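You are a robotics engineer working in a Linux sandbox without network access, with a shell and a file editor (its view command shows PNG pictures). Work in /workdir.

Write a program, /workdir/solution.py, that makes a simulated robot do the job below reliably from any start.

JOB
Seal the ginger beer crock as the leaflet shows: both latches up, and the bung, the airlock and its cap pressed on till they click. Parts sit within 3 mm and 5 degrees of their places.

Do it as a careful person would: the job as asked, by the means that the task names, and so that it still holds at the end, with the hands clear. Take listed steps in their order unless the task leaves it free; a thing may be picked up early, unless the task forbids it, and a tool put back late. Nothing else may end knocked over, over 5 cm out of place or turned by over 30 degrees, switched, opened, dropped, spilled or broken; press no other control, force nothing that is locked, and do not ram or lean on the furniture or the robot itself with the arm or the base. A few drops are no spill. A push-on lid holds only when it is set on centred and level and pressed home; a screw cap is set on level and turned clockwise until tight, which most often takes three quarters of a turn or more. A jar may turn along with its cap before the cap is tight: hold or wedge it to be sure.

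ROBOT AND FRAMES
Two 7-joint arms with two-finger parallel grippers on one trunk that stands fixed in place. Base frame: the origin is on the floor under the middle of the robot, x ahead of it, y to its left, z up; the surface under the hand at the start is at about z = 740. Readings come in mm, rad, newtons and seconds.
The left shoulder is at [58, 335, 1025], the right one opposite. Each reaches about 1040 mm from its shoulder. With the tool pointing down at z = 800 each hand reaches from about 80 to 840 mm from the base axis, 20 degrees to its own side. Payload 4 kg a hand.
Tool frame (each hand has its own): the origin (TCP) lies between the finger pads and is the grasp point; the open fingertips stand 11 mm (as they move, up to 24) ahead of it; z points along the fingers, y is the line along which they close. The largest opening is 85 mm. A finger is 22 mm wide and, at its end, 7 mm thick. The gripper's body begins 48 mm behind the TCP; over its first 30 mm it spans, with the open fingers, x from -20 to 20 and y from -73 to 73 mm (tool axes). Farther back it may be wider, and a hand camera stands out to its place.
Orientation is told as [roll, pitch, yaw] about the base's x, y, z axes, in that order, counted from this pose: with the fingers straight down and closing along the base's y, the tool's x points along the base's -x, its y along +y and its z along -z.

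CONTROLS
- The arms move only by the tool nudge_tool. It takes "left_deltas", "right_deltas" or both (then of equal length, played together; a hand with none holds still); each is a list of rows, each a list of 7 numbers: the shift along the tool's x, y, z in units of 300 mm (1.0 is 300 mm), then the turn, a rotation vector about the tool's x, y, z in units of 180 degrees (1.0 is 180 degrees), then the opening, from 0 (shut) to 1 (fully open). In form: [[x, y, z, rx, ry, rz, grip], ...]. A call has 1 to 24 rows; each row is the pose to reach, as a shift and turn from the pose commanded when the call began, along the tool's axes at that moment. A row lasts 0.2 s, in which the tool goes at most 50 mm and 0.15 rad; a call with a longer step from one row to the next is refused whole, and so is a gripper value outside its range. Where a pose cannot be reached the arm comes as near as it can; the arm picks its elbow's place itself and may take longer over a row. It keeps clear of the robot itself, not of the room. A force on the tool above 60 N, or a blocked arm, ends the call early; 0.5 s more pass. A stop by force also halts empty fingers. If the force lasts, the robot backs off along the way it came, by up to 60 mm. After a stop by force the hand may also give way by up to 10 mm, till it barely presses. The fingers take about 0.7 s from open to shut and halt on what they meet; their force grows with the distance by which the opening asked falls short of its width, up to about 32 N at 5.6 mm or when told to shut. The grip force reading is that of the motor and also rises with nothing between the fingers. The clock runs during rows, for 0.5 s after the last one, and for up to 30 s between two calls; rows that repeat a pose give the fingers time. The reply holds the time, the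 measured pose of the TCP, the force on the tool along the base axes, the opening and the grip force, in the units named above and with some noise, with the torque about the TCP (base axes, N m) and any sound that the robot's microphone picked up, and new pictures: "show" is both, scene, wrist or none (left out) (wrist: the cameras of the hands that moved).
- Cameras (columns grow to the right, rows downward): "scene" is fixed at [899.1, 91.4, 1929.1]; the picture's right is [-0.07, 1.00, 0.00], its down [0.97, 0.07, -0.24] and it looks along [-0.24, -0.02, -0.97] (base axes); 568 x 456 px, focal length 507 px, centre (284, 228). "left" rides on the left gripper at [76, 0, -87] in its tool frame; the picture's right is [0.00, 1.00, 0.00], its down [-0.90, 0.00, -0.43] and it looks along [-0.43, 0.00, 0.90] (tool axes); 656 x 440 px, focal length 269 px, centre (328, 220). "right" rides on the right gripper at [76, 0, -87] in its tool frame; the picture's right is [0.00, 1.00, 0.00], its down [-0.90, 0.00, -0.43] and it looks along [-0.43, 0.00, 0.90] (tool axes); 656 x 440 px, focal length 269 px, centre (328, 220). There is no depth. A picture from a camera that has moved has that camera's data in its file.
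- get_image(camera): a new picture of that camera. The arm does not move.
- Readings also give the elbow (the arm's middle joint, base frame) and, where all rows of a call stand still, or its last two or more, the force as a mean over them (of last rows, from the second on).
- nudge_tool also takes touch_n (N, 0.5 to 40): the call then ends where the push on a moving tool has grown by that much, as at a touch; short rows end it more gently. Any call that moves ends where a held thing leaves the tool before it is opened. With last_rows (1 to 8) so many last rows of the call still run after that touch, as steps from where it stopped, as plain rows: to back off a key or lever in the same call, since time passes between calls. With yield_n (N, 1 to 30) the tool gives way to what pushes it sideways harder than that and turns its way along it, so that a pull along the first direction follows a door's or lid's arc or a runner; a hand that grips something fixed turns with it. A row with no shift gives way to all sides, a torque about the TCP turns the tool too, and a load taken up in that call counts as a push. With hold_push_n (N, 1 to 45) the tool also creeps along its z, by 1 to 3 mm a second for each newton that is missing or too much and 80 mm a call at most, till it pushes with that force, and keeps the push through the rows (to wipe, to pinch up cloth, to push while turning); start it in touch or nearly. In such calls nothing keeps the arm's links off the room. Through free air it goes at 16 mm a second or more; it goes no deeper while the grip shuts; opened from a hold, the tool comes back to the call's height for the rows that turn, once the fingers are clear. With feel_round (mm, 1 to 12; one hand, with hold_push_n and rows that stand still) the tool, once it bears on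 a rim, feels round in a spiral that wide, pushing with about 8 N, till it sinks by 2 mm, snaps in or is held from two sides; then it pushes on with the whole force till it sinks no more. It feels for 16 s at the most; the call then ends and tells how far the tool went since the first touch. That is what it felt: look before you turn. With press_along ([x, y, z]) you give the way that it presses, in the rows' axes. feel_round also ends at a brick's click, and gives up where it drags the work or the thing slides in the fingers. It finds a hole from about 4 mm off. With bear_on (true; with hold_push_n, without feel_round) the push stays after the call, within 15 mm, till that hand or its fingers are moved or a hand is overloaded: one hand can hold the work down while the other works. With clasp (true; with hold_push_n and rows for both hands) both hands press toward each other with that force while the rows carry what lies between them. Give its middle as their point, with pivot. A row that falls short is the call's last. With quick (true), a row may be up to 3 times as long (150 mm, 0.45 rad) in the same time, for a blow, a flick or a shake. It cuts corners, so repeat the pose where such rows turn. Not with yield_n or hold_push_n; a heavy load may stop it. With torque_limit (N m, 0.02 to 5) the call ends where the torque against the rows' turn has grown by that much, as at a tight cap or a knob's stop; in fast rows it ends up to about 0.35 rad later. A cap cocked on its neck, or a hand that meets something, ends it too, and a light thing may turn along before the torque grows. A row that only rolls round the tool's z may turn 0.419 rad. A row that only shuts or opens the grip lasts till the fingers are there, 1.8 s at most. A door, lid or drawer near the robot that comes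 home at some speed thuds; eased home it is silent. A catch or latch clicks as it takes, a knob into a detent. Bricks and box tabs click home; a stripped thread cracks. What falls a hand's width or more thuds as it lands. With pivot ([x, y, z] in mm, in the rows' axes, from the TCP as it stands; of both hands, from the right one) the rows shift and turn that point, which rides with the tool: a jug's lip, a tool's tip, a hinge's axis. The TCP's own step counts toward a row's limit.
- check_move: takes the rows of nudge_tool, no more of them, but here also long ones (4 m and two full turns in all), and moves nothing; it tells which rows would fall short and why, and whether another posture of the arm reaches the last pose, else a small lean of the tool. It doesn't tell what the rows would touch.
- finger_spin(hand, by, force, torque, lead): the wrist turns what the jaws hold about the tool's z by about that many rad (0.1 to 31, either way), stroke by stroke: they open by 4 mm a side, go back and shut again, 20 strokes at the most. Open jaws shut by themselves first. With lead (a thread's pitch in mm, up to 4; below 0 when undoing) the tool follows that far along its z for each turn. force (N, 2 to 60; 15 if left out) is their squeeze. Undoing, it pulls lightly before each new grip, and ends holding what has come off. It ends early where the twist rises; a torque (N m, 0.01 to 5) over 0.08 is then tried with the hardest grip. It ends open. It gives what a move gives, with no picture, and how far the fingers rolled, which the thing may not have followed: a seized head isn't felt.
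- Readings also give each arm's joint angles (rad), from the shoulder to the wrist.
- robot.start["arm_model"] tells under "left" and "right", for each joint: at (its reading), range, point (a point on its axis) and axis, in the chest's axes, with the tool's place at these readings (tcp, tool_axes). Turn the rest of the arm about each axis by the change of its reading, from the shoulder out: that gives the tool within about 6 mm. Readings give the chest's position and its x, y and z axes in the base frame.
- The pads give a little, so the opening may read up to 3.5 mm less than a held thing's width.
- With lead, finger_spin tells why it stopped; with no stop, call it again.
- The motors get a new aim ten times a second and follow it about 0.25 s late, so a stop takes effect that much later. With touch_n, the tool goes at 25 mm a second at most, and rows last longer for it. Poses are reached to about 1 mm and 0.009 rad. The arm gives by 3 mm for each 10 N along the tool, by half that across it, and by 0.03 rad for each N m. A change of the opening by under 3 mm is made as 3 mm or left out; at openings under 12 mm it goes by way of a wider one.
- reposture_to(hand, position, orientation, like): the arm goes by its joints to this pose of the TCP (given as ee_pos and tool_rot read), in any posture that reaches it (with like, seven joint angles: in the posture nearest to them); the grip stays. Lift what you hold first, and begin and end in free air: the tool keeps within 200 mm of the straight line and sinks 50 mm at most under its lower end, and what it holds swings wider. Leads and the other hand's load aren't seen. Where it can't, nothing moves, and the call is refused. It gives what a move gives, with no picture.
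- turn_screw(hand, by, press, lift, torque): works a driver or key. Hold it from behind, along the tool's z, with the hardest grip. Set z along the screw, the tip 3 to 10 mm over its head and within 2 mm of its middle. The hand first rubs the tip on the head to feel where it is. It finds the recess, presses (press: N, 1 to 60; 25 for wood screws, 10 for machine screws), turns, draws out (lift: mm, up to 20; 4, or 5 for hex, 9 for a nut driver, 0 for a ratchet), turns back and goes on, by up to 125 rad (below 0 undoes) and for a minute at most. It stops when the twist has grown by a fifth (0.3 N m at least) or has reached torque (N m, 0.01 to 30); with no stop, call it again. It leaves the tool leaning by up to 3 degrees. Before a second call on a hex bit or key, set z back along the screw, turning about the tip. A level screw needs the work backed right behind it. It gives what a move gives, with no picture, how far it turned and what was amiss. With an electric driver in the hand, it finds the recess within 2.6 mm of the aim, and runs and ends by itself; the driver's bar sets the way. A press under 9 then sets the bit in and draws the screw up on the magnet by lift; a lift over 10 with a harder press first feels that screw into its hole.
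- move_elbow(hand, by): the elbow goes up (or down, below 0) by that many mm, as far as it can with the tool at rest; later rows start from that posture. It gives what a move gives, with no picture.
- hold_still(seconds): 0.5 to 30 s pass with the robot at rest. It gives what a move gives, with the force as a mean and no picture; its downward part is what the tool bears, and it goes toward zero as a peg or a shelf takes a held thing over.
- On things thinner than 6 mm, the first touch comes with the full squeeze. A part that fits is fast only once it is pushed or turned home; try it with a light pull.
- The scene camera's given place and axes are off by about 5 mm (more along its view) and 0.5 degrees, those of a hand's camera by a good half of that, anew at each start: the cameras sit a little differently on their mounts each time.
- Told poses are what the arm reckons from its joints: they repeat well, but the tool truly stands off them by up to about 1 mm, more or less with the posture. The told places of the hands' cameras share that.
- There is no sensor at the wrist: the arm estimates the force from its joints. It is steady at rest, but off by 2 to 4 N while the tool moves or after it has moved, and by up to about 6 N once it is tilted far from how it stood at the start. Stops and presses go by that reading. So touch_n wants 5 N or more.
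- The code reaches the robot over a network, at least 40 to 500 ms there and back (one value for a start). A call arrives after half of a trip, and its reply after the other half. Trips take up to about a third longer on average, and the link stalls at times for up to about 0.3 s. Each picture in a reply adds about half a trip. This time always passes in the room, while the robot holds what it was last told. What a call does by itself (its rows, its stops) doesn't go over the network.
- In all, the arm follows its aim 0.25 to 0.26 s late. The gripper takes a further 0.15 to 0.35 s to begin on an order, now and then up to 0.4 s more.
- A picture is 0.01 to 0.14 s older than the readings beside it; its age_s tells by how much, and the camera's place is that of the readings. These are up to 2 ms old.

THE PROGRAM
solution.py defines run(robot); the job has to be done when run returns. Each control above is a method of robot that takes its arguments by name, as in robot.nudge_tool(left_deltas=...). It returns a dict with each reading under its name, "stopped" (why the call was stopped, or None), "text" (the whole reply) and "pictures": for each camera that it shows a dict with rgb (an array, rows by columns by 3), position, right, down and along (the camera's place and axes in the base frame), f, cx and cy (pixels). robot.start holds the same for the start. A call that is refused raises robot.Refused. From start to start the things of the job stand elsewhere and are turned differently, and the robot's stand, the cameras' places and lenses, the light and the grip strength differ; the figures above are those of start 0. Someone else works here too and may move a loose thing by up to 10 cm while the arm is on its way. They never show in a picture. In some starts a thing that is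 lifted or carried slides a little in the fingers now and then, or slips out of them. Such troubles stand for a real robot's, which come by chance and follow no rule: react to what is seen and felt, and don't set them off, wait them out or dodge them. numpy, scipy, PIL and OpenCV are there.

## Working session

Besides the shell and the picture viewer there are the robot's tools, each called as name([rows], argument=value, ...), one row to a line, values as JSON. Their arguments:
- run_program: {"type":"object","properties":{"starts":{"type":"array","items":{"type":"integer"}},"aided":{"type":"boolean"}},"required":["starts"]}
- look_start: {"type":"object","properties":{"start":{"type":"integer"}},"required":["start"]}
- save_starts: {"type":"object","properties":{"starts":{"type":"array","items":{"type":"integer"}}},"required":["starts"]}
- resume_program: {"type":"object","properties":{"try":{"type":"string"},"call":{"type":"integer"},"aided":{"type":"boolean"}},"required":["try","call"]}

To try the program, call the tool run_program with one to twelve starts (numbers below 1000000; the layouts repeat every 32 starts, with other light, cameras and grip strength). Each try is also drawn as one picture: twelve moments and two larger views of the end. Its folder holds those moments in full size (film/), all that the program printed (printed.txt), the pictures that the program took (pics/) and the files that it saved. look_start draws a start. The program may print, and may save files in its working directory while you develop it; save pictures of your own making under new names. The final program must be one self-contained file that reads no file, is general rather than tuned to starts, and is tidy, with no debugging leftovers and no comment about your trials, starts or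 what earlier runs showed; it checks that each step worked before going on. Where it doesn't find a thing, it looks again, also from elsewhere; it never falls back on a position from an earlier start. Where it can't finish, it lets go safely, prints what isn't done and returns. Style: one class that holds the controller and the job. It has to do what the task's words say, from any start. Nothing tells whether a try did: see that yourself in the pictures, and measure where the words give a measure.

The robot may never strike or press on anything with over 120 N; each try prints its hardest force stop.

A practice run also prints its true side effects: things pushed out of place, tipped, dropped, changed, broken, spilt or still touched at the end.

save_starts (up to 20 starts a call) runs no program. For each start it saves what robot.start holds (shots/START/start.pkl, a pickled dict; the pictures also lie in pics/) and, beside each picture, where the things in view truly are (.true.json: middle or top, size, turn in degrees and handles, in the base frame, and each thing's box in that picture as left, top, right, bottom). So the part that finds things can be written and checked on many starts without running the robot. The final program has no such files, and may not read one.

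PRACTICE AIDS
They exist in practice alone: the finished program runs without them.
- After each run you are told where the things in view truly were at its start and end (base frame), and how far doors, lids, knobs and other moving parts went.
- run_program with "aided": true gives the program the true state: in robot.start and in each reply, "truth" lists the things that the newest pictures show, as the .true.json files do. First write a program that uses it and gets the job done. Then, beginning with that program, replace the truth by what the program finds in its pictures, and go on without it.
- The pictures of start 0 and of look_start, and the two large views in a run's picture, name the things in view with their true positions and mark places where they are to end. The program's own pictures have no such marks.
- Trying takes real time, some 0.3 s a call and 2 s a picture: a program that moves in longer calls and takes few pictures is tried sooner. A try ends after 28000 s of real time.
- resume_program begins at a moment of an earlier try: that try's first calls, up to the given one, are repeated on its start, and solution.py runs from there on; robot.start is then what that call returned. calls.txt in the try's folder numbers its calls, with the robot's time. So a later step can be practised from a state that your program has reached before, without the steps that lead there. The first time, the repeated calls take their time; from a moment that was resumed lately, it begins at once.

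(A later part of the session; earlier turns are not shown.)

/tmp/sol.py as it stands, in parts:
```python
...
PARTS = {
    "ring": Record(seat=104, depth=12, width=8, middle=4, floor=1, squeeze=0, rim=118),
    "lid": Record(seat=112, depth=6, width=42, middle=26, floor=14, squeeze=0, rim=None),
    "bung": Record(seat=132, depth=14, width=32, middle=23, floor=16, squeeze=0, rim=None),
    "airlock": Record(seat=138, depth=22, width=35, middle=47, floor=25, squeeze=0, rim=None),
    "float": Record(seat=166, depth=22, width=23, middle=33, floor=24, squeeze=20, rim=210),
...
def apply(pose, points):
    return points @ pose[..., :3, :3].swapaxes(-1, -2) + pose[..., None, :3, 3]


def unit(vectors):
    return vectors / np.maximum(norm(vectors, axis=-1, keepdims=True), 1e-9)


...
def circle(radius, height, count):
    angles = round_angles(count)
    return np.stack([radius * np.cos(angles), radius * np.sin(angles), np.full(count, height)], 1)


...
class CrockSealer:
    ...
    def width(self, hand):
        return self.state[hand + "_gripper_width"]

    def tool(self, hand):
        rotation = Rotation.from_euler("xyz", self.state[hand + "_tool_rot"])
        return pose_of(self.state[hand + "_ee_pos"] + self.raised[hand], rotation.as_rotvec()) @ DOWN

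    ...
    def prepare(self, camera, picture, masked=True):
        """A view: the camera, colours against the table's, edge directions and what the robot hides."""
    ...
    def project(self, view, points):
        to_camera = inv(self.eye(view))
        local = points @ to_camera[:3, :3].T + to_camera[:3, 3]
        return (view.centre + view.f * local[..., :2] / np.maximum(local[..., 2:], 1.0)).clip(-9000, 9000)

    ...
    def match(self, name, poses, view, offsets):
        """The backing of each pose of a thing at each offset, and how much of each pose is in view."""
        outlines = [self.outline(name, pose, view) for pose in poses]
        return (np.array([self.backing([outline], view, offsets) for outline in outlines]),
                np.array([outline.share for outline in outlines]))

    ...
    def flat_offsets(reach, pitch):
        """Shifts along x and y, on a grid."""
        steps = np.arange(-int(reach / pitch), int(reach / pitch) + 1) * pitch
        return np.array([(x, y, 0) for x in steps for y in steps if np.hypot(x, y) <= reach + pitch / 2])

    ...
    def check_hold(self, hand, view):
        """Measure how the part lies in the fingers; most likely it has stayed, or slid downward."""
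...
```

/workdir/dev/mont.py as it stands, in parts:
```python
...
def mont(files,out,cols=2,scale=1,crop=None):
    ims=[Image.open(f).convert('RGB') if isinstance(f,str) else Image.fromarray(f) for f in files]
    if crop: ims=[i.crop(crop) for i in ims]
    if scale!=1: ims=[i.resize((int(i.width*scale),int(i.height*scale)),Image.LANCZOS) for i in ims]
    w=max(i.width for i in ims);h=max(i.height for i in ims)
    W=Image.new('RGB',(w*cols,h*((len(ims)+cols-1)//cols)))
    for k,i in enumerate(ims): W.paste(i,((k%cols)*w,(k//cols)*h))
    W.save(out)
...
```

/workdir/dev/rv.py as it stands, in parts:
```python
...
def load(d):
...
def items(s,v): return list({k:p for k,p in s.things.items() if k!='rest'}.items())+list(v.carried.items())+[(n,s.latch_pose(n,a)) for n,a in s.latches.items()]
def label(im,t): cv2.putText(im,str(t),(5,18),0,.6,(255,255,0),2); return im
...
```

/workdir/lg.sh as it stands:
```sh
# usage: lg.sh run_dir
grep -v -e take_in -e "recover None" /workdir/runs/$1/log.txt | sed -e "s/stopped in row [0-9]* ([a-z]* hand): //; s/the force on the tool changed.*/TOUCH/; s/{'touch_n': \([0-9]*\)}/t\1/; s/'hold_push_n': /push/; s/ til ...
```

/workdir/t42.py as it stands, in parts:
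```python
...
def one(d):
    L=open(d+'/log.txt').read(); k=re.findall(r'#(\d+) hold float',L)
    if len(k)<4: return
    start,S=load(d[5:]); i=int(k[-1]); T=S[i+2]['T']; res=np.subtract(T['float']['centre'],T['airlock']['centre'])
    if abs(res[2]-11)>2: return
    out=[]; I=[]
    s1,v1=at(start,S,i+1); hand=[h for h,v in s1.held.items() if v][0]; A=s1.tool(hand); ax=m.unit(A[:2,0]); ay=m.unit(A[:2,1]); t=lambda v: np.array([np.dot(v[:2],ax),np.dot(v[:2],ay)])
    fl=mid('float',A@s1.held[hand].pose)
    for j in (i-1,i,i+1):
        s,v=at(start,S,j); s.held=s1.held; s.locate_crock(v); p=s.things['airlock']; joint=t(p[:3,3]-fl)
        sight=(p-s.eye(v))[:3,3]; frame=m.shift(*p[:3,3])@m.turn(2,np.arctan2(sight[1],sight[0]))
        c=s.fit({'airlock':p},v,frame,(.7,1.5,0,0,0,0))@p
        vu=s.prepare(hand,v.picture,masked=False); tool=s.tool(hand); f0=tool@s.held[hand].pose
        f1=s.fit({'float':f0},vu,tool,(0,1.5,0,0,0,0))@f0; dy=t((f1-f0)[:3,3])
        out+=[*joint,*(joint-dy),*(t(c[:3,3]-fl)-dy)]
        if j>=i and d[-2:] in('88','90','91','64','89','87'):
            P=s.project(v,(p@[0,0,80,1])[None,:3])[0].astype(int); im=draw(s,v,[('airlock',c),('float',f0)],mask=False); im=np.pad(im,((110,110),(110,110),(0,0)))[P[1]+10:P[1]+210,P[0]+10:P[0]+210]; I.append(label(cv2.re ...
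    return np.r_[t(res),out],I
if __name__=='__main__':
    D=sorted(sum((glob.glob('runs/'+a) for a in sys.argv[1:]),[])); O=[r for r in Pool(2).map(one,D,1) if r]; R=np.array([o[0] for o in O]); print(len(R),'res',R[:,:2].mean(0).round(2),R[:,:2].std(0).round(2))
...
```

View /workdir/m.png

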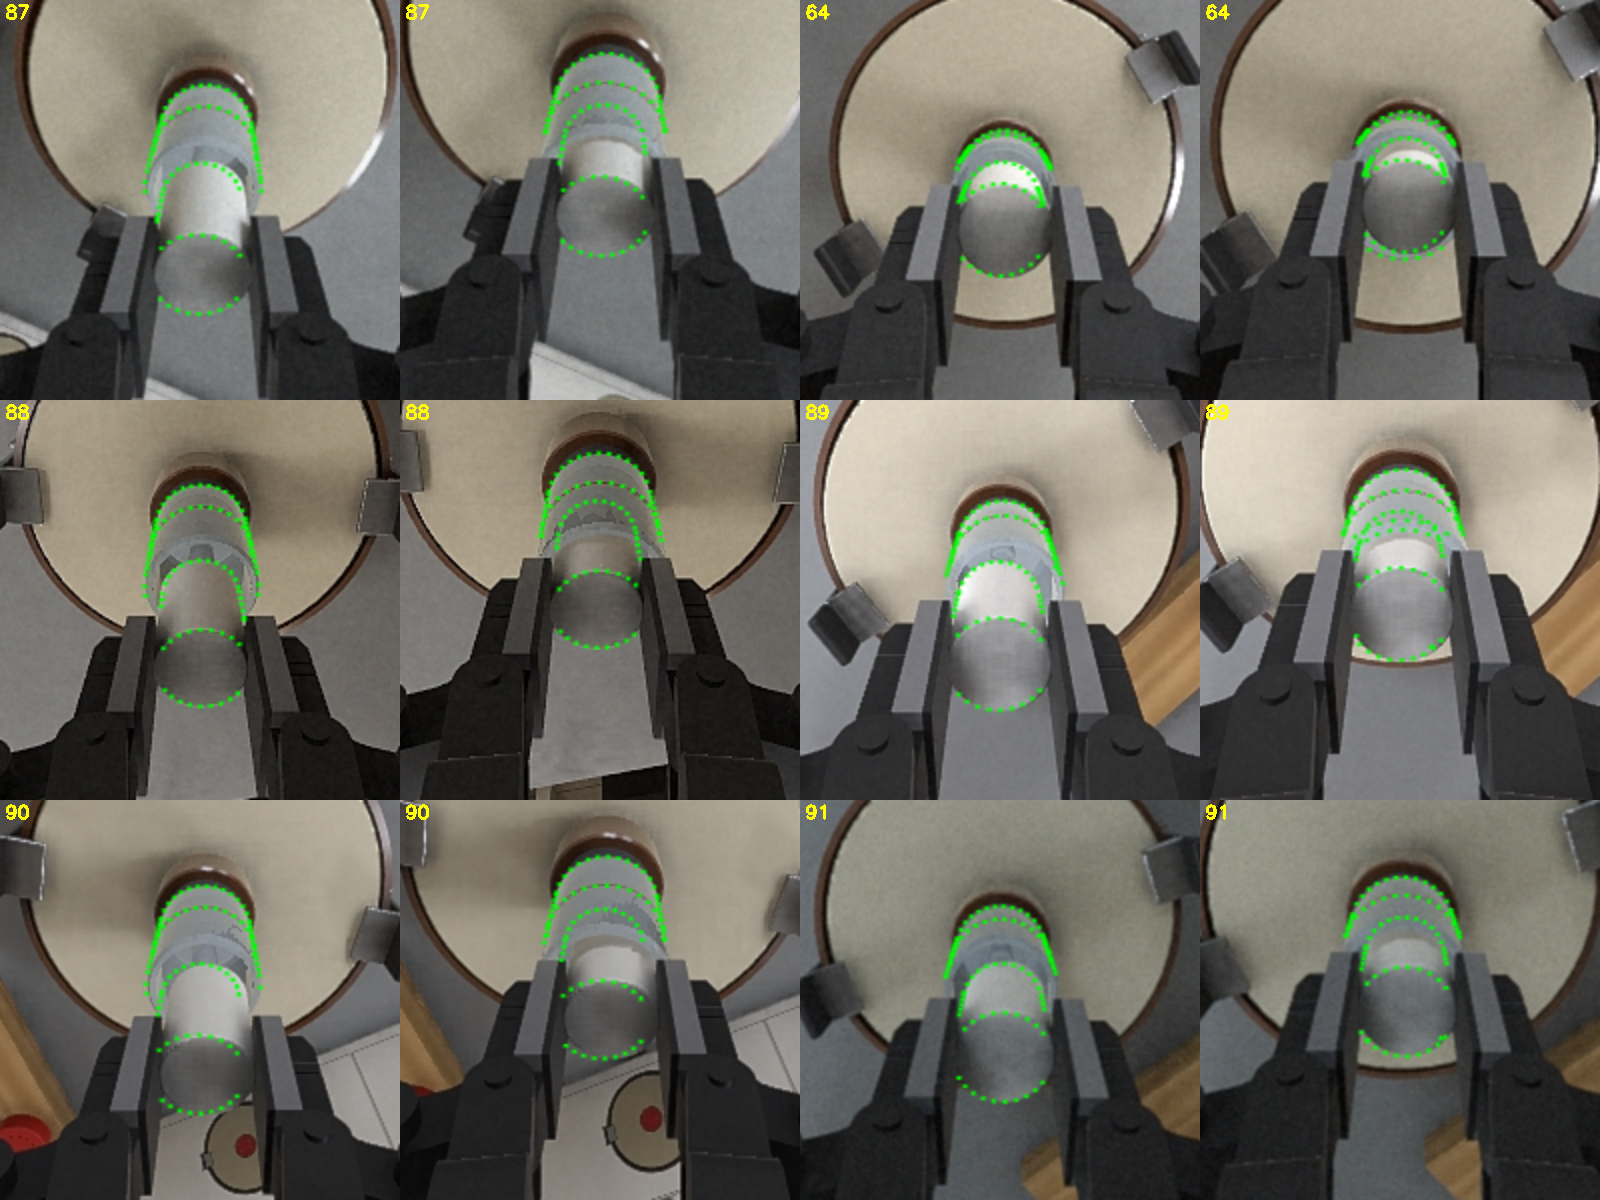

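```bash
cd /workdir && cat > t43.py <<'E'
# sideways search for a held small part in every hold view
from dev.rv import *
import re
from multiprocessing import Pool
def one(d):
    L=open(d+'/log.txt').read(); start,S=load(d[5:]); txt=d[-2:]; r=None
    for name in m.SMALL:
        k=[int(a) for a in re.findall(r'#(\d+) hold %s'%name,L)][-4:]
        if len(k)<4: continue
        ys=[]; P=[]
        for i in k:
            s,v=at(start,S,i); hand=[h for h,x in s.held.items() if x][0]
            try: s.check_hold(hand,v)
            except InterruptedError: continue
            vu=s.prepare(hand,v.picture,masked=False); tool=s.tool(hand)
            sq=min(s.width(hand)/m.PARTS[name].width,1) if name=='bung' else 1
            pose=tool@np.diag([1,sq,1,1])@s.held[hand].pose; Y=np.arange(-3,3.1,.25); X=s.flat_offsets(1.5,.5)[:,[0,2,1]]
            off=(X[None]+Y[:,None,None]*[0,1,0])@tool[:3,:3].T
            sc=s.match(name,[pose],vu,off.reshape(-1,3))[0][0].reshape(len(Y),-1).max(1); ys.append(Y[sc.argmax()]); P.append(sc)
        txt+=f' | {name[0]} '+' '.join(f'{y:+.1f}' for y in ys)+f' ({np.max(P[-1]):.2f})'
        if name=='float':
            T=S[k[-1]+2]['T']; res=np.subtract(T['float']['centre'],T['airlock']['centre'])
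            if abs(res[2]-11)<=2: ry=res[:2]@m.unit(tool[:2,1]); txt+=f' res {ry:+.1f}'; r=[ry,*ys]
    print(txt); return r
if __name__=='__main__':
    D=sorted(sum((glob.glob('runs/'+a) for a in sys.argv[1:]),[])); R=np.array([r for r in Pool(2).map(one,D,1) if r and len(r)==5])
    print(R[:,0].std(),(R[:,:1]-R[:,1:]).std(0),(R[:,0]-R[:,1:].mean(1)).std())
E
OMP_NUM_THREADS=1 python3 t43.py '033_*' '036_*' '037_*' 2>&1 | tail -40
```

```text
76
78 | b -0.2 -0.8 -0.8 -0.5 (0.69) | a +1.2 +0.8 +1.5 +1.0 (0.68) | f +0.0 -0.2 +0.2 +0.0 (0.45) res +0.0 | c +0.5 +0.0 -0.2 -0.2 (0.89)
80 | b -0.2 -0.2 -0.5 -0.2 (0.53) | a +0.2 +0.2 -0.2 +0.8 (0.60) | f -0.2 -0.2 -0.2 -0.5 (0.56) res -0.9 | c +0.0 +0.0 -0.2 +0.2 (0.87)
83 | b +0.0 +0.0 +0.2 -0.5 (0.72) | a -0.8 -0.5 +0.8 +0.8 (0.58) | f -0.8 -0.2 +0.0 -0.5 (0.57) res -0.7 | c +0.5 +0.0 +1.2 +0.0 (0.82)
85 | b +0.2 +0.2 +0.2 -0.5 (0.69) | a +0.8 +0.8 +0.5 +0.8 (0.63) | f -0.2 +0.2 +0.0 -0.2 (0.56) res +0.0 | c +0.2 +0.2 -0.2 -0.2 (0.83)
87 | b -0.2 -0.5 +0.0 -0.2 (0.60) | a +0.5 +0.0 +0.0 -0.5 (0.54) | f +1.8 +1.2 +0.8 +1.2 (0.52) res +0.1 | c +1.0 +1.0 +0.5 +0.5 (0.74)
65 | b +0.0 +0.0 -1.0 -0.2 (0.71) | a +0.2 +0.2 -0.8 -0.5 (0.63) | f -0.5 -0.2 +0.2 +0.2 (0.62) res +0.7 | c +0.2 +0.5 +1.0 +0.2 (0.83)
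67 | b -0.5 -0.5 -0.5 -0.2 (0.64) | a +0.5 +0.2 +0.8 +0.8 (0.76) | f -0.8 -0.8 -0.2 -0.8 (0.40) res -1.0 | c -0.2 -1.0 -1.2 +0.0 (0.81)
69 | b +0.0 +0.2 -0.5 +0.0 (0.63) | a +0.2 +0.5 +1.0 +1.0 (0.59) | f +0.0 +0.5 -0.5 +0.5 (0.60) res -1.0 | c +0.0 -0.2 -0.5 +0.0 (0.78)
71 | b +0.2 +0.8 -0.2 +0.0 (0.65) | a +0.0 +0.0 +0.2 +0.2 (0.68) | f +0.2 +0.0 -0.2 -0.2 (0.55) res -1.0 | c +0.2 -0.2 -0.5 -0.5 (0.81)
73 | b -3.0 -3.0 -2.0 -2.5 (0.73) | a +1.2 +1.0 +0.5 +0.2 (0.51) | f +0.0 -0.2 -0.8 -0.5 (0.57) res +0.0 | c -0.5 -0.2 +0.0 +0.0 (0.79)
75 | b -0.8 -0.8 -1.2 -1.2 (0.65) | a +0.5 +0.0 +0.5 +0.8 (0.63) | f -0.5 -0.8 -0.8 -0.8 (0.64) res -1.0 | c -0.5 -0.2 -0.2 -0.5 (0.86)
89 | b -0.2 -0.5 +0.2 -0.2 (0.65) | a -2.0 -1.8 +0.8 +0.2 (0.64) | f +0.0 +0.0 +0.0 +0.5 (0.61) res -1.4 | c +0.5 +0.2 +1.2 +0.2 (0.88)
91 | b -0.5 -1.2 -1.0 +0.2 (0.55) | a +0.8 +0.2 +1.0 +1.2 (0.43) | f +0.5 +0.2 +0.5 +0.5 (0.55) res +2.1 | c +0.5 +0.5 +0.0 +0.0 (0.71)
93 | b -0.8 -0.2 +0.0 +0.0 (0.69) | a -0.5 +1.0 +0.8 +0.8 (0.58)
95 | b -0.2 +0.2 +1.0 +0.0 (0.63) | a -0.8 -1.0 +0.0 +0.0 (0.52) | f +0.5 -0.2 +0.2 -0.2 (0.49) res +0.9 | c +0.5 +0.2 +0.0 -0.5 (0.81)
77 | b +0.2 +0.2 +0.5 -0.2 (0.60) | a +0.5 +0.2 +0.5 +1.2 (0.63) | f +0.2 +0.2 -0.5 +0.0 (0.56) res -1.0 | c +0.0 +0.2 +0.2 +0.0 (0.83)
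79 | b +0.5 +0.5 +0.0 -0.2 (0.59) | a -0.8 -1.8 -1.0 -1.0 (0.77) | f +0.0 -0.2 -1.0 -1.0 (0.55) res +0.0 | c -0.5 -0.5 -0.8 -0.8 (0.82)
81
82 | b -0.5 -0.2 -0.8 -0.2 (0.57) | a +1.0 +1.2 +0.5 +0.8 (0.77) | f +0.0 +0.0 -0.2 -0.2 (0.53) res -1.4 | c +0.0 -0.5 -0.5 -0.2 (0.82)
84 | b -0.5 -0.2 -0.2 -0.2 (0.61) | a -0.2 +0.0 +0.8 +1.2 (0.48) | f -0.5 -0.5 -0.2 -0.5 (0.54) res +0.0 | c +0.0 -0.8 +0.2 +0.0 (0.85)
86 | b -0.2 -0.2 -0.2 +0.2 (0.61) | a +0.2 +0.5 +0.5 +0.2 (0.57) | f -0.5 -0.2 +0.0 +0.0 (0.57) res -0.9 | c +0.0 -0.8 -0.2 -0.2 (0.87)
64 | b +1.8 +1.2 +1.0 +0.5 (0.69) | a +1.0 +0.8 +0.8 +1.2 (0.64) | f +1.0 +1.8 +1.2 +1.5 (0.63) res +2.0 | c +1.2 +1.5 +1.8 +1.8 (0.80)
66 | b -0.8 -0.8 -0.8 -0.8 (0.64) | a +0.2 +0.5 -0.2 +0.0 (0.62) | f -0.8 -0.8 -0.5 -1.0 (0.45) res -1.0 | c -0.2 -0.5 -0.8 -0.2 (0.87)
68 | b +0.0 +0.0 +0.5 +0.0 (0.62) | a +0.8 +0.5 +0.2 +0.0 (0.59) | f +0.5 +0.8 +0.0 +0.5 (0.46) res +1.0 | c +0.5 +0.2 +0.8 +0.2 (0.86)
70 | b -0.8 -0.8 -0.8 -0.5 (0.72) | a +0.8 +0.8 +0.2 +0.0 (0.55) | f +0.0 -0.5 -0.8 -0.2 (0.46) res -1.0 | c -0.2 -0.8 -1.0 -0.2 (0.80)
72 | b +0.5 +0.5 +0.2 +0.5 (0.65) | a +0.0 -0.2 +1.5 +0.5 (0.52) | f -0.2 -0.2 +0.2 +0.0 (0.51) res +0.0 | c +0.0 +0.0 +0.0 -0.2 (0.82)
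74 | b -1.0 -0.8 -0.2 -0.8 (0.61) | a -1.2 -1.2 -0.8 -0.8 (0.63) | f -1.2 -1.0 -1.0 -0.8 (0.55) res +0.0 | c -0.8 -1.0 -0.5 -0.8 (0.72)
88 | b +0.2 +0.2 +0.2 -0.2 (0.57) | a -0.8 -0.8 -0.8 -1.0 (0.62) | f -0.8 -1.0 -0.8 -1.0 (0.50) res -2.2 | c -0.2 -0.2 +0.0 -0.2 (0.75)
90 | b +0.5 +0.2 +0.5 +0.8 (0.63) | a +2.0 +2.5 +2.0 +1.5 (0.80) | f +2.2 +2.5 +2.5 +2.5 (0.62) res +1.9 | c +2.0 +2.2 +2.0 +2.0 (0.75)
92 | b +0.2 +0.5 +0.5 +0.8 (0.70) | a +0.0 +0.0 +0.2 +3.0 (0.18)
94 | b +0.0 +0.0 +0.5 +1.5 (0.64) | a -1.0 -0.5 -0.5 +0.0 (0.62) | f -0.2 +0.2 +0.2 +0.2 (0.47) res +0.3 | c +0.0 +0.5 +1.2 +0.8 (0.87)
1.0532623032606192 [0.87 0.83 0.77 0.83] 0.7893357966773176
```

```bash
cd /workdir && for r in 036_start73 037_start90 036_start64; do echo $r; sh lg.sh $r | grep -E "calibrate|pick |hold bung"; done; grep -h "calibrate" runs/03[367]_*/log.txt | awk '{print $4,$5,$6,$7,$8,$9,$10,$12}' | python3 -c "
import sys,numpy as np
A=np.array([l.split()[1:] for l in sys.stdin],float); print(len(A),A.mean(0).round(2),A.std(0).round(2))"
```

```text
036_start73
[22 t56] calibrate right 2.9 0.7 4.4 0.14 -0.19 0.10 dz 1.6 err -0.8 1.4 -0.1
[22 t56] pick ring right cost 11.3 lean 20 open 30
[61 t115] calibrate left -3.9 -1.2 3.0 0.17 0.13 -0.04 dz -0.4 err 1.4 -1.1 -0.1
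[61 t115] pick lid left cost 2.7 lean 0 open 64
[107 t198] pick bung left cost 3.6 lean 0 open 54
[116 t211] #39 hold bung 0.32 d -0.0 0.0 0.0 w 24.8 err 0.7 0.2 -0.0 true 1.0 0.2 25.7
[119 t215] #40 hold bung 0.31 d 0.0 0.0 -0.0 w 24.8 err 0.2 0.3 0.3 true 0.6 -0.2 26.0
[121 t218] #41 hold bung 0.36 d 1.0 0.0 0.0 w 24.8 err -0.3 -0.4 -0.1 tilt 0.2/0 true 0.8 -0.1 25.6
[124 t220] #42 hold bung 0.39 d -0.0 0.0 0.0 w 29.5 err 0.2 -0.9 -0.6 tilt 0.1/0 true 0.6 0.6 25.1
[133 t237] pick airlock right cost 5.5 lean 58 open 57
[162 t293] pick float left cost 4.9 lean 0 open 45
[189 t336] pick cap left cost 5.4 lean 0 open 64
037_start90
[22 t51] calibrate right 3.1 2.0 -4.5 0.41 -0.10 0.48 dz 0.1 err 0.4 1.2 -0.1
[22 t51] pick ring right cost 9.6 lean 0 open 30
[51 t107] pick ring right cost 8.4 lean 0 open 30
[77 t156] pick ring right cost 10.8 lean 32 open 30
[118 t214] calibrate left -1.7 -2.7 0.9 0.09 0.33 -0.03 dz 0.7 err -0.9 -0.4 -0.1
[118 t214] pick lid left cost 3.1 lean 0 open 64
[166 t294] pick bung right cost 3.4 lean 0 open 54
[175 t304] #58 hold bung 0.69 d 1.0 0.0 -0.0 w 26.0 err 0.6 0.2 -0.0 true 0.3 -0.1 25.6
[178 t307] #59 hold bung 0.66 d -0.0 0.0 0.0 w 26.0 err 0.1 -0.1 -0.2 tilt 0.2/0 true 0.9 -0.1 25.4
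[180 t309] #60 hold bung 0.58 d 0.0 -0.0 -0.5 w 26.0 err 0.7 0.2 -0.0 tilt 0.2/0 true 0.3 -0.3 25.1
[183 t312] #61 hold bung 0.67 d -0.0 -0.0 0.0 w 31.2 err 0.6 0.8 -0.6 tilt 0.2/0 true -0.0 0.2 24.5
[192 t327] pick airlock right cost 9.3 lean 72 open 57
[222 t385] pick airlock right cost 5.5 lean 45 open 57
[249 t431] pick float right cost 4.3 lean 0 open 45
[273 t459] pick cap right cost 5.9 lean 10 open 64
036_start64
[22 t55] calibrate left 1.2 4.1 -1.4 0.36 -0.07 -0.14 dz 1.3 err -0.3 -0.8 -0.1
[22 t55] pick ring left cost 9.7 lean 0 open 30
[61 t116] calibrate right 3.3 -1.8 -1.0 0.01 -0.32 0.19 dz 0.6 err -0.7 1.5 -0.1
[61 t116] pick lid right cost 4.4 lean 10 open 64
[107 t198] pick bung left cost 4.6 lean 10 open 54
[116 t210] #39 hold bung 0.47 d 0.5 0.0 0.0 w 24.4 err -1.3 -0.5 0.1 true -0.4 -0.8 27.7
[119 t214] #40 hold bung 0.44 d -0.0 0.0 0.0 w 24.4 err -1.7 0.3 -0.1 tilt 0.1/0 true 0.3 -0.1 27.6
[121 t217] #41 hold bung 0.58 d 0.0 0.0 0.0 w 24.4 err -0.6 0.6 -0.7 tilt 0.2/0 true -0.5 0.0 26.9
[124 t220] #42 hold bung 0.73 d -0.5 0.0 0.0 w 29.6 err -1.5 0.9 -1.2 tilt 0.2/0 true -0.2 -0.4 26.5
[133 t236] pick airlock left cost 4.9 lean 45 open 57
[161 t281] pick float left cost 7.0 lean 20 open 45
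[186 t316] pick cap left cost 7.2 lean 10 open 64
59 [-0.05  1.04  0.63  0.13 -0.02 -0.02  0.51] [2.54 1.82 3.79 0.23 0.39 0.21 0.49]
```

```bash
cd /workdir && cat src/d_vis2.py
```

```text
    # ------------------------------------------------------------------ finding things

    @staticmethod
    def flat_offsets(reach, pitch):
        """Shifts along x and y, on a grid."""
        steps = np.arange(-int(reach / pitch), int(reach / pitch) + 1) * pitch
        return np.array([(x, y, 0) for x in steps for y in steps if np.hypot(x, y) <= reach + pitch / 2])

    @staticmethod
    def swivels(name, pose, angles):
        """A pose turned about the upright through the thing's middle."""
        middle = (pose @ [0, 0, SMALL.get(name, 0), 1])[:3]
        return shift(*middle) @ turn(2, np.radians(angles)) @ shift(*-middle) @ pose

    def agree(self, name, poses, views, reach, plane=np.eye(3)):
        """Of several poses, each shifted in a plane by up to reach, the one that the views bear out best.

        The cameras may be off, so each view finds its own shift, which counts across its line of sight.
        """
        poses = np.array(poses)
        totals, weights, seen = np.zeros((3, len(poses)))
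        pulls, firmness = np.zeros((len(poses), 3)), np.zeros((len(poses), 3, 3))
        for view in views:
            if max(self.outline(name, pose, view).share for pose in poses[::len(poses) // 3 + 1]) < 0.12:
                continue
            sight = (poses[0] - self.eye(view))[:3, 3]
            pixel, ray = norm(sight) / view.f, unit(sight) @ plane * [1, 1, 0]
            offsets = self.flat_offsets(reach + 5 * (view.camera == "scene"), max(1.1 * pixel, reach / 12))
            scores, shares = self.match(name, poses, view, offsets @ plane.T)
            weight = shares * min(2 / pixel, 2.5) ** 2
            totals += weight * scores.max(1)
            weights += weight
            seen += shares
            firm = np.multiply.outer(weight * hinge(scores.max(1)) ** 2, np.eye(3) - np.outer(ray, ray))
            firmness += firm
            pulls += np.einsum("pij,pj->pi", firm, offsets[scores.argmax(1)])
        scores = totals / (weights + 0.25) * np.minimum(seen / (0.3 if len(views) == 1 else 0.9), 1)
        best = scores.argmax()
        offset = plane @ np.linalg.solve(firmness[best] + 1e-6 * np.eye(3), pulls[best])
        return Record(score=scores[best], index=best, pose=shift(*offset) @ poses[best])

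    def colour_maps(self, name, views, grid):
        """Over a level grid: how much the views look like a thing, like the table, and how many see it."""
        coarse = grid[1::3, 1::3]
        solids = self.solids(skip=(name,) if name in SMALL else set(self.things) - {"leaflet", "crock"} | {name})
        maps = np.zeros((3,) + grid.shape[:2])
        for view in views:
            spots = self.project(view, grid)
            hidden = self.blocked(coarse.reshape(-1, 3), self.eye(view)[:3, 3], solids).reshape(coarse.shape[:2])
            shown = cv2.erode(cv2.resize(np.float32(~hidden), grid.shape[1::-1]), np.ones((3, 3)))
            shown *= self.sample(view.free, spots)
            colours = self.sample(view.colour, spots)
            alike = self.likeness(name, colours)
            if name == "airlock":
                coded = (colours * shown[..., None] * 150 + 128).clip(0, 255).astype(np.uint8)
                contrast = colours - (cv2.medianBlur(coded, 31) - 128.0) / 150
                alike = np.tanh(hinge(contrast @ [-4, 4, 3])) * np.exp(-(norm(contrast[..., :2], axis=-1) / 0.3) ** 4)
            maps += shown * np.array([alike, self.likeness("table", colours), np.ones(shown.shape)])
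        return maps

    @staticmethod
    def table_top(likeness):
        """The inside of the largest patch of the table's colour, with all that stands in it."""
        patches = cv2.morphologyEx(np.uint8(likeness > 0.4), cv2.MORPH_OPEN, np.ones((7, 7)))
        borders = cv2.findContours(patches, cv2.RETR_EXTERNAL, cv2.CHAIN_APPROX_SIMPLE)[0]
        borders = [border for border in borders if cv2.contourArea(border) > 0.05 * patches.sum()]
        if borders:
            cv2.fillConvexPoly(patches, cv2.convexHull(np.vstack(borders)), 1)
        return cv2.erode(patches, np.ones((11, 11)))

    def blobs(self, name, views, height, region):
        """The places, best first, where the views have a patch of a thing's colour and size at a height."""
        pitch = 4.0
        grid = self.table_grid(pitch, height)
        alike, table, counts = self.colour_maps(name, views, grid)
        x, y = np.mgrid[-30:31, -30:31] * pitch
        outer = BLOCK[1] / 2 if name == "block" else max(tube[0] for tube in STACKS[name])
        inner = {"crock": 70, "ring": 71, "lid": 30}.get(name, -1)
        radii = [np.hypot(x, y)] if name != "block" else [
            np.maximum(np.abs(x * np.cos(yaw) + y * np.sin(yaw)) - (BLOCK[0] - BLOCK[1]) / 2,
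                       np.abs(y * np.cos(yaw) - x * np.sin(yaw))) for yaw in round_angles(24)[:12]]
        strength = np.zeros(alike.shape)
        for radius in radii:
            core, halo = (np.float64(mask) / mask.sum() for mask in (
                (radius > inner) & (radius <= outer), (radius > outer + 10) & (radius <= outer + 22)))
            means = [cv2.filter2D(alike, -1, mask) / (cv2.filter2D(counts, -1, mask) + 0.3) for mask in (core, halo)]
            strength = np.maximum(strength, means[0] - means[1])
        strength *= region(grid) * self.table_top(table / (counts + 0.1))
        places = []
        while len(places) < 5 and strength.max() > 0.05 + 0.3 * (places[0][1] if places else 0):
            peak = grid[np.unravel_index(strength.argmax(), strength.shape)]
            places.append((peak, strength.max()))
            strength[norm(grid - peak, axis=-1) < outer + 25] = 0
        return places

    def supports(self, name):
        """What a thing may rest on: (height, test whether points lie over it)."""
        def anywhere(_):
            return True

        def vacant(grid):
            foot = grid * [1, 1, 0] + (TABLE + 5) * UP
            return np.min(self.distances(foot, self.solids(skip=(name, "rest"))) + [np.full(grid.shape[:2], 99)], 0) > 10

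        def over_block(grid):
            return (np.abs(apply(inv(self.things["block"]), grid))[..., :2] < BLOCK[:2] / 2).all(-1)

        def over_lid(grid):
            return norm((grid - self.things["lid"][:3, 3])[..., :2], axis=-1) < 80

        if name in self.seated:
            return [(TABLE + PARTS[name].seat, anywhere)]
        supports = [(TABLE, vacant)]
        if name == "ring":
            supports.append((TABLE + REST[2], anywhere))
        if name in SMALL and "block" in self.things:
            supports.append((TABLE + BLOCK[2], over_block))
        if name in SMALL and name in self.let_go_at:
            supports.append((self.things["lid"][2, 3] + STACKS["lid"][0][3], over_lid))
        return supports

    def ways_to_rest(self, name):
        """The sets of poses in which a thing may rest on a level face, over the origin."""
        if name == "block":
            return [turn(2, round_angles(36)[:18])]
        ways = [] if name == "airlock" else [np.eye(4)[None]]
        if name == "airlock" or name in SMALL and self.upset:
            lying = shift(z=STACKS[name][-1][0]) @ turn(1, np.pi / 2) @ shift(z=-SMALL[name])
            ways.append(turn(2, round_angles(20)) @ lying)
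        if name in SMALL and self.upset:
            ways.append(shift(z=[STACKS[name][-1][3]]) @ turn(1, np.pi))
        return ways

    def tint(self, name, pose, views):
        """How well the colour seen on a part's upper face suits it: from 0 to 1."""
        if name not in FACES:
            return 1.0
        points, total, count = apply(pose, circle(*FACES[name], 24)), 0.0, 1e-6
        for view in views:
            eye, spots = self.eye(view)[:3, 3], self.project(view, points)
            weights = self.sample(view.free, spots) / norm(eye - pose[:3, 3]) ** 2 * 1e6
            weights *= ~self.blocked(points, eye, self.solids(skip=(name, "airlock")))
            total += weights @ self.sample(cv2.dilate(self.likeness(name, view.colour), np.ones((4, 4))), spots)
            count += weights.sum()
        return np.clip((total / count - 0.2) / 0.25, 0, 1)

    def tumbled(self, name, views):
        """The pose, at any height and slant, in which a dropped ring or lid best suits the colours in the views."""
        edge, height = FACES["ring"][0], FACES[name][1] - 2
        radii = [edge] if name == "ring" else [45, edge - 2]
        marks = np.vstack([circle(radius, height, 20) for radius in radii + [edge + 14]])
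        signs = np.repeat([1 / len(radii)] * len(radii) + [-0.6], 20)
        maps = [self.likeness(name, view.colour) * view.free for view in views]
        middle = np.append(self.let_go_at[name][:2], TABLE + 65)
        values = np.append(middle, [0, 0]) + self.random.uniform(-1, 1, (30000, 5)) * [220, 220, 70, 1, 1]
        for spread in (10, 8, 6, 4, 3, 2, 1.5, 1):
            poses = shift(*values[:, :3].T) @ turn(0, values[:, 3]) @ turn(1, values[:, 4])
            points = apply(poses, marks)
            scores = -0.02 * hinge(TABLE - points[:, -40:-20, 2].min(1))
            for view, image in zip(views, maps):
                pixel = norm(self.eye(view)[:3, 3] - middle) / view.f
                blur = np.hypot(spread, 0 if view.camera in self.mount else 3 * pixel) / pixel
                scores += self.sample(cv2.GaussianBlur(image, (0, 0), blur), self.project(view, points)) @ signs / pixel
            best = np.argsort(-scores)[:150 if spread > 5 else 20]
            values = np.repeat(values[best], 50, 0)
            values += self.random.normal(0, spread, values.shape) * [1, 1, 1, 1 / edge, 1 / edge]
        return poses[best[0]]

    def find(self, name, views):
        """Search the views for a thing; gives the pose that fits best and its score."""
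        top = {"block": BLOCK[2], "airlock": 17.5, "lid": 10, "crock": 110}.get(name) or STACKS[name][-1][3] - 4
        reach = 40 if name in ("block", "crock") else 13
        found = [self.agree(name, [self.things[name]], views, 6) if name == self.anchor() and name in self.things
                 else Record(score=0.0, pose=None)]
        for height, region in self.supports(name):
            for (place, strength), (unusual, ways) in itertools.product(self.blobs(name, views, height + top, region),
                                                                        enumerate(self.ways_to_rest(name))):
                result = self.agree(name, shift(*place[:2], height) @ ways, views, reach)
                turns = np.arange(-12, 13, 3) if len(ways) > 1 else [0]
                result = self.agree(name, self.swivels(name, result.pose, turns), views, 8)
                unlikely = name not in self.let_go_at and (unusual or name == "ring" and height == TABLE)
                result.score *= min(strength + 0.7, 1) * (0.85 if unlikely else 1)
                found.append(result)
        if name in self.let_go_at:
            seat, guesses = self.seat(name), []
            if name in self.things:
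                guesses.append(([self.things[name]], 1.0))
            if name not in SMALL:
                guesses.append(([self.tumbled(name, views)], 0.95))
            if norm((self.let_go_at[name] - seat[:3, 3])[:2]) < 40:
                guesses.append((shift(z=np.arange(0, 9 if name in SMALL else 1, 2)) @ seat, 1.0))
            for poses, trust in guesses:
                found.append(self.agree(name, poses, views, 3))
                found[-1].score *= trust * self.tint(name, found[-1].pose, views)
        if name == "airlock" and "block" in self.things:
            for hole in self.things["block"] @ shift(np.array([-75, 75]), 0, BLOCK[2] - 22):
                if all(norm((pose - hole)[:2, 3]) > 30 for pose in self.things.values()):
                    found.append(self.agree(name, [hole], views, 6))
        return max(found, key=lambda result: result.score)

    def find_leaflet(self, views):
        """The leaflet is the one large patch of white paper that is full of print."""
        maps = []
        for view in views:
            print_density = cv2.blur(norm(view.edges, axis=-1), (25, 25))
            paper = cv2.blur(self.likeness("leaflet", view.colour) * view.free, (15, 15))
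            maps.append(np.float32((np.minimum(paper / 0.5, 1) * np.minimum(print_density / 0.3, 1) - 0.45) * view.free))
        face = np.array([(u, v, 0) for u in np.linspace(-0.43, 0.43, 6) * BOARD.width
                         for v in np.linspace(0.1, 0.9, 5) * BOARD.length])
        tilt = turn(0, np.pi / 2 - BOARD.lean)

        def best(places, yaws):
            scores = np.zeros((len(yaws), len(places)))
            for (i, yaw), (view, image) in itertools.product(enumerate(yaws), zip(views, maps)):
                board = turn(2, yaw) @ tilt
                facing = unit(self.eye(view)[:3, 3] - places - board[:3, 1] * BOARD.length / 2) @ board[:3, 2]
                spots = self.project(view, places[:, None] + apply(board, face))
                scores[i] += self.sample(image, spots).mean(1) * np.clip(facing * 4, 0, 1)
            i, j = np.unravel_index(scores.argmax(), scores.shape)
            return places[j], yaws[i]

        place, yaw = best(self.table_grid(40.0, TABLE)[:, 4:-4].reshape(-1, 3), round_angles(24))
        place, yaw = best(place + self.flat_offsets(50, 10), yaw + np.radians(np.arange(-15, 16, 3)))
        result = Record(pose=shift(*place) @ turn(2, yaw))
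        for degrees, pitch, reach in ((26, 1.0, 45), (8, 1.0, 35), (3, 0.5, 15)):
            turns = np.arange(-degrees, degrees + 0.1, pitch)
            result = self.agree("leaflet", self.swivels("leaflet", result.pose, turns), views, reach)
        return result

    def find_latches(self, views, reach):
        """Turn the crock's pose so that the latches' edges fit the views."""
        angles = {name: self.latches.get(name, LATCH.open) for name in LATCHES}
        crock, self.latches = self.things["crock"], {}
        for turns in (np.arange(0, 360, 4.0), np.arange(-4, 4.1, 0.5)):
            turns = turns[np.argsort(np.abs(np.angle(np.exp(1j * np.radians(turns)))), kind="stable")]
            scores = []
            for pose in self.swivels("crock", crock, turns):
                self.things["crock"] = pose
                scores.append(sum(self.agree(name, [self.latch_pose(name, angle)], views, reach).score
                                  for name, angle in angles.items()))
            crock = self.swivels("crock", crock, turns[np.argmax(np.round(scores, 6))])
        self.things["crock"], self.latches = crock, angles
        return max(scores) / 2
```

```bash
cd /workdir && cat > t44.py <<'E'
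from dev.rv import *
import re
I=[]
for d,names in (('037_start90',['ring','bung','airlock','float','cap']),('036_start73',['bung','float']),('036_start64',['bung'])):
    start,S=load(d); L=open('runs/'+d+'/log.txt').read()
    for n in names:
        i=[int(a) for a in re.findall(r'#(\d+) hold %s'%n,L)][-3]
        s,v=at(start,S,i); hand=[h for h,x in s.held.items() if x][0]; T=s.tool(hand); w=s.width(hand)
        im=cv2.resize(np.ascontiguousarray(v.rgb),None,fx=3,fy=3,interpolation=cv2.INTER_CUBIC); im=(255*(im/255.)**.6).astype(np.uint8)
        for y in (0,w/2,-w/2,w/2+6.45,-w/2-6.45):
            for z in np.arange(-20,16,3.):
                p=(s.project(v,m.apply(T,np.array([[11,y,z]])))[0]+.5)*3-.5; cv2.circle(im,p.round().astype(int).tolist(),1,(0,255,0),-1)
        I.append(label(im[600:1100,734:1234].copy(),f'{d[-2:]} {n} {w}'))
mont(I,'m.png',4,.8)
E
OMP_NUM_THREADS=1 python3 t44.py
```

```text
(no output)
```

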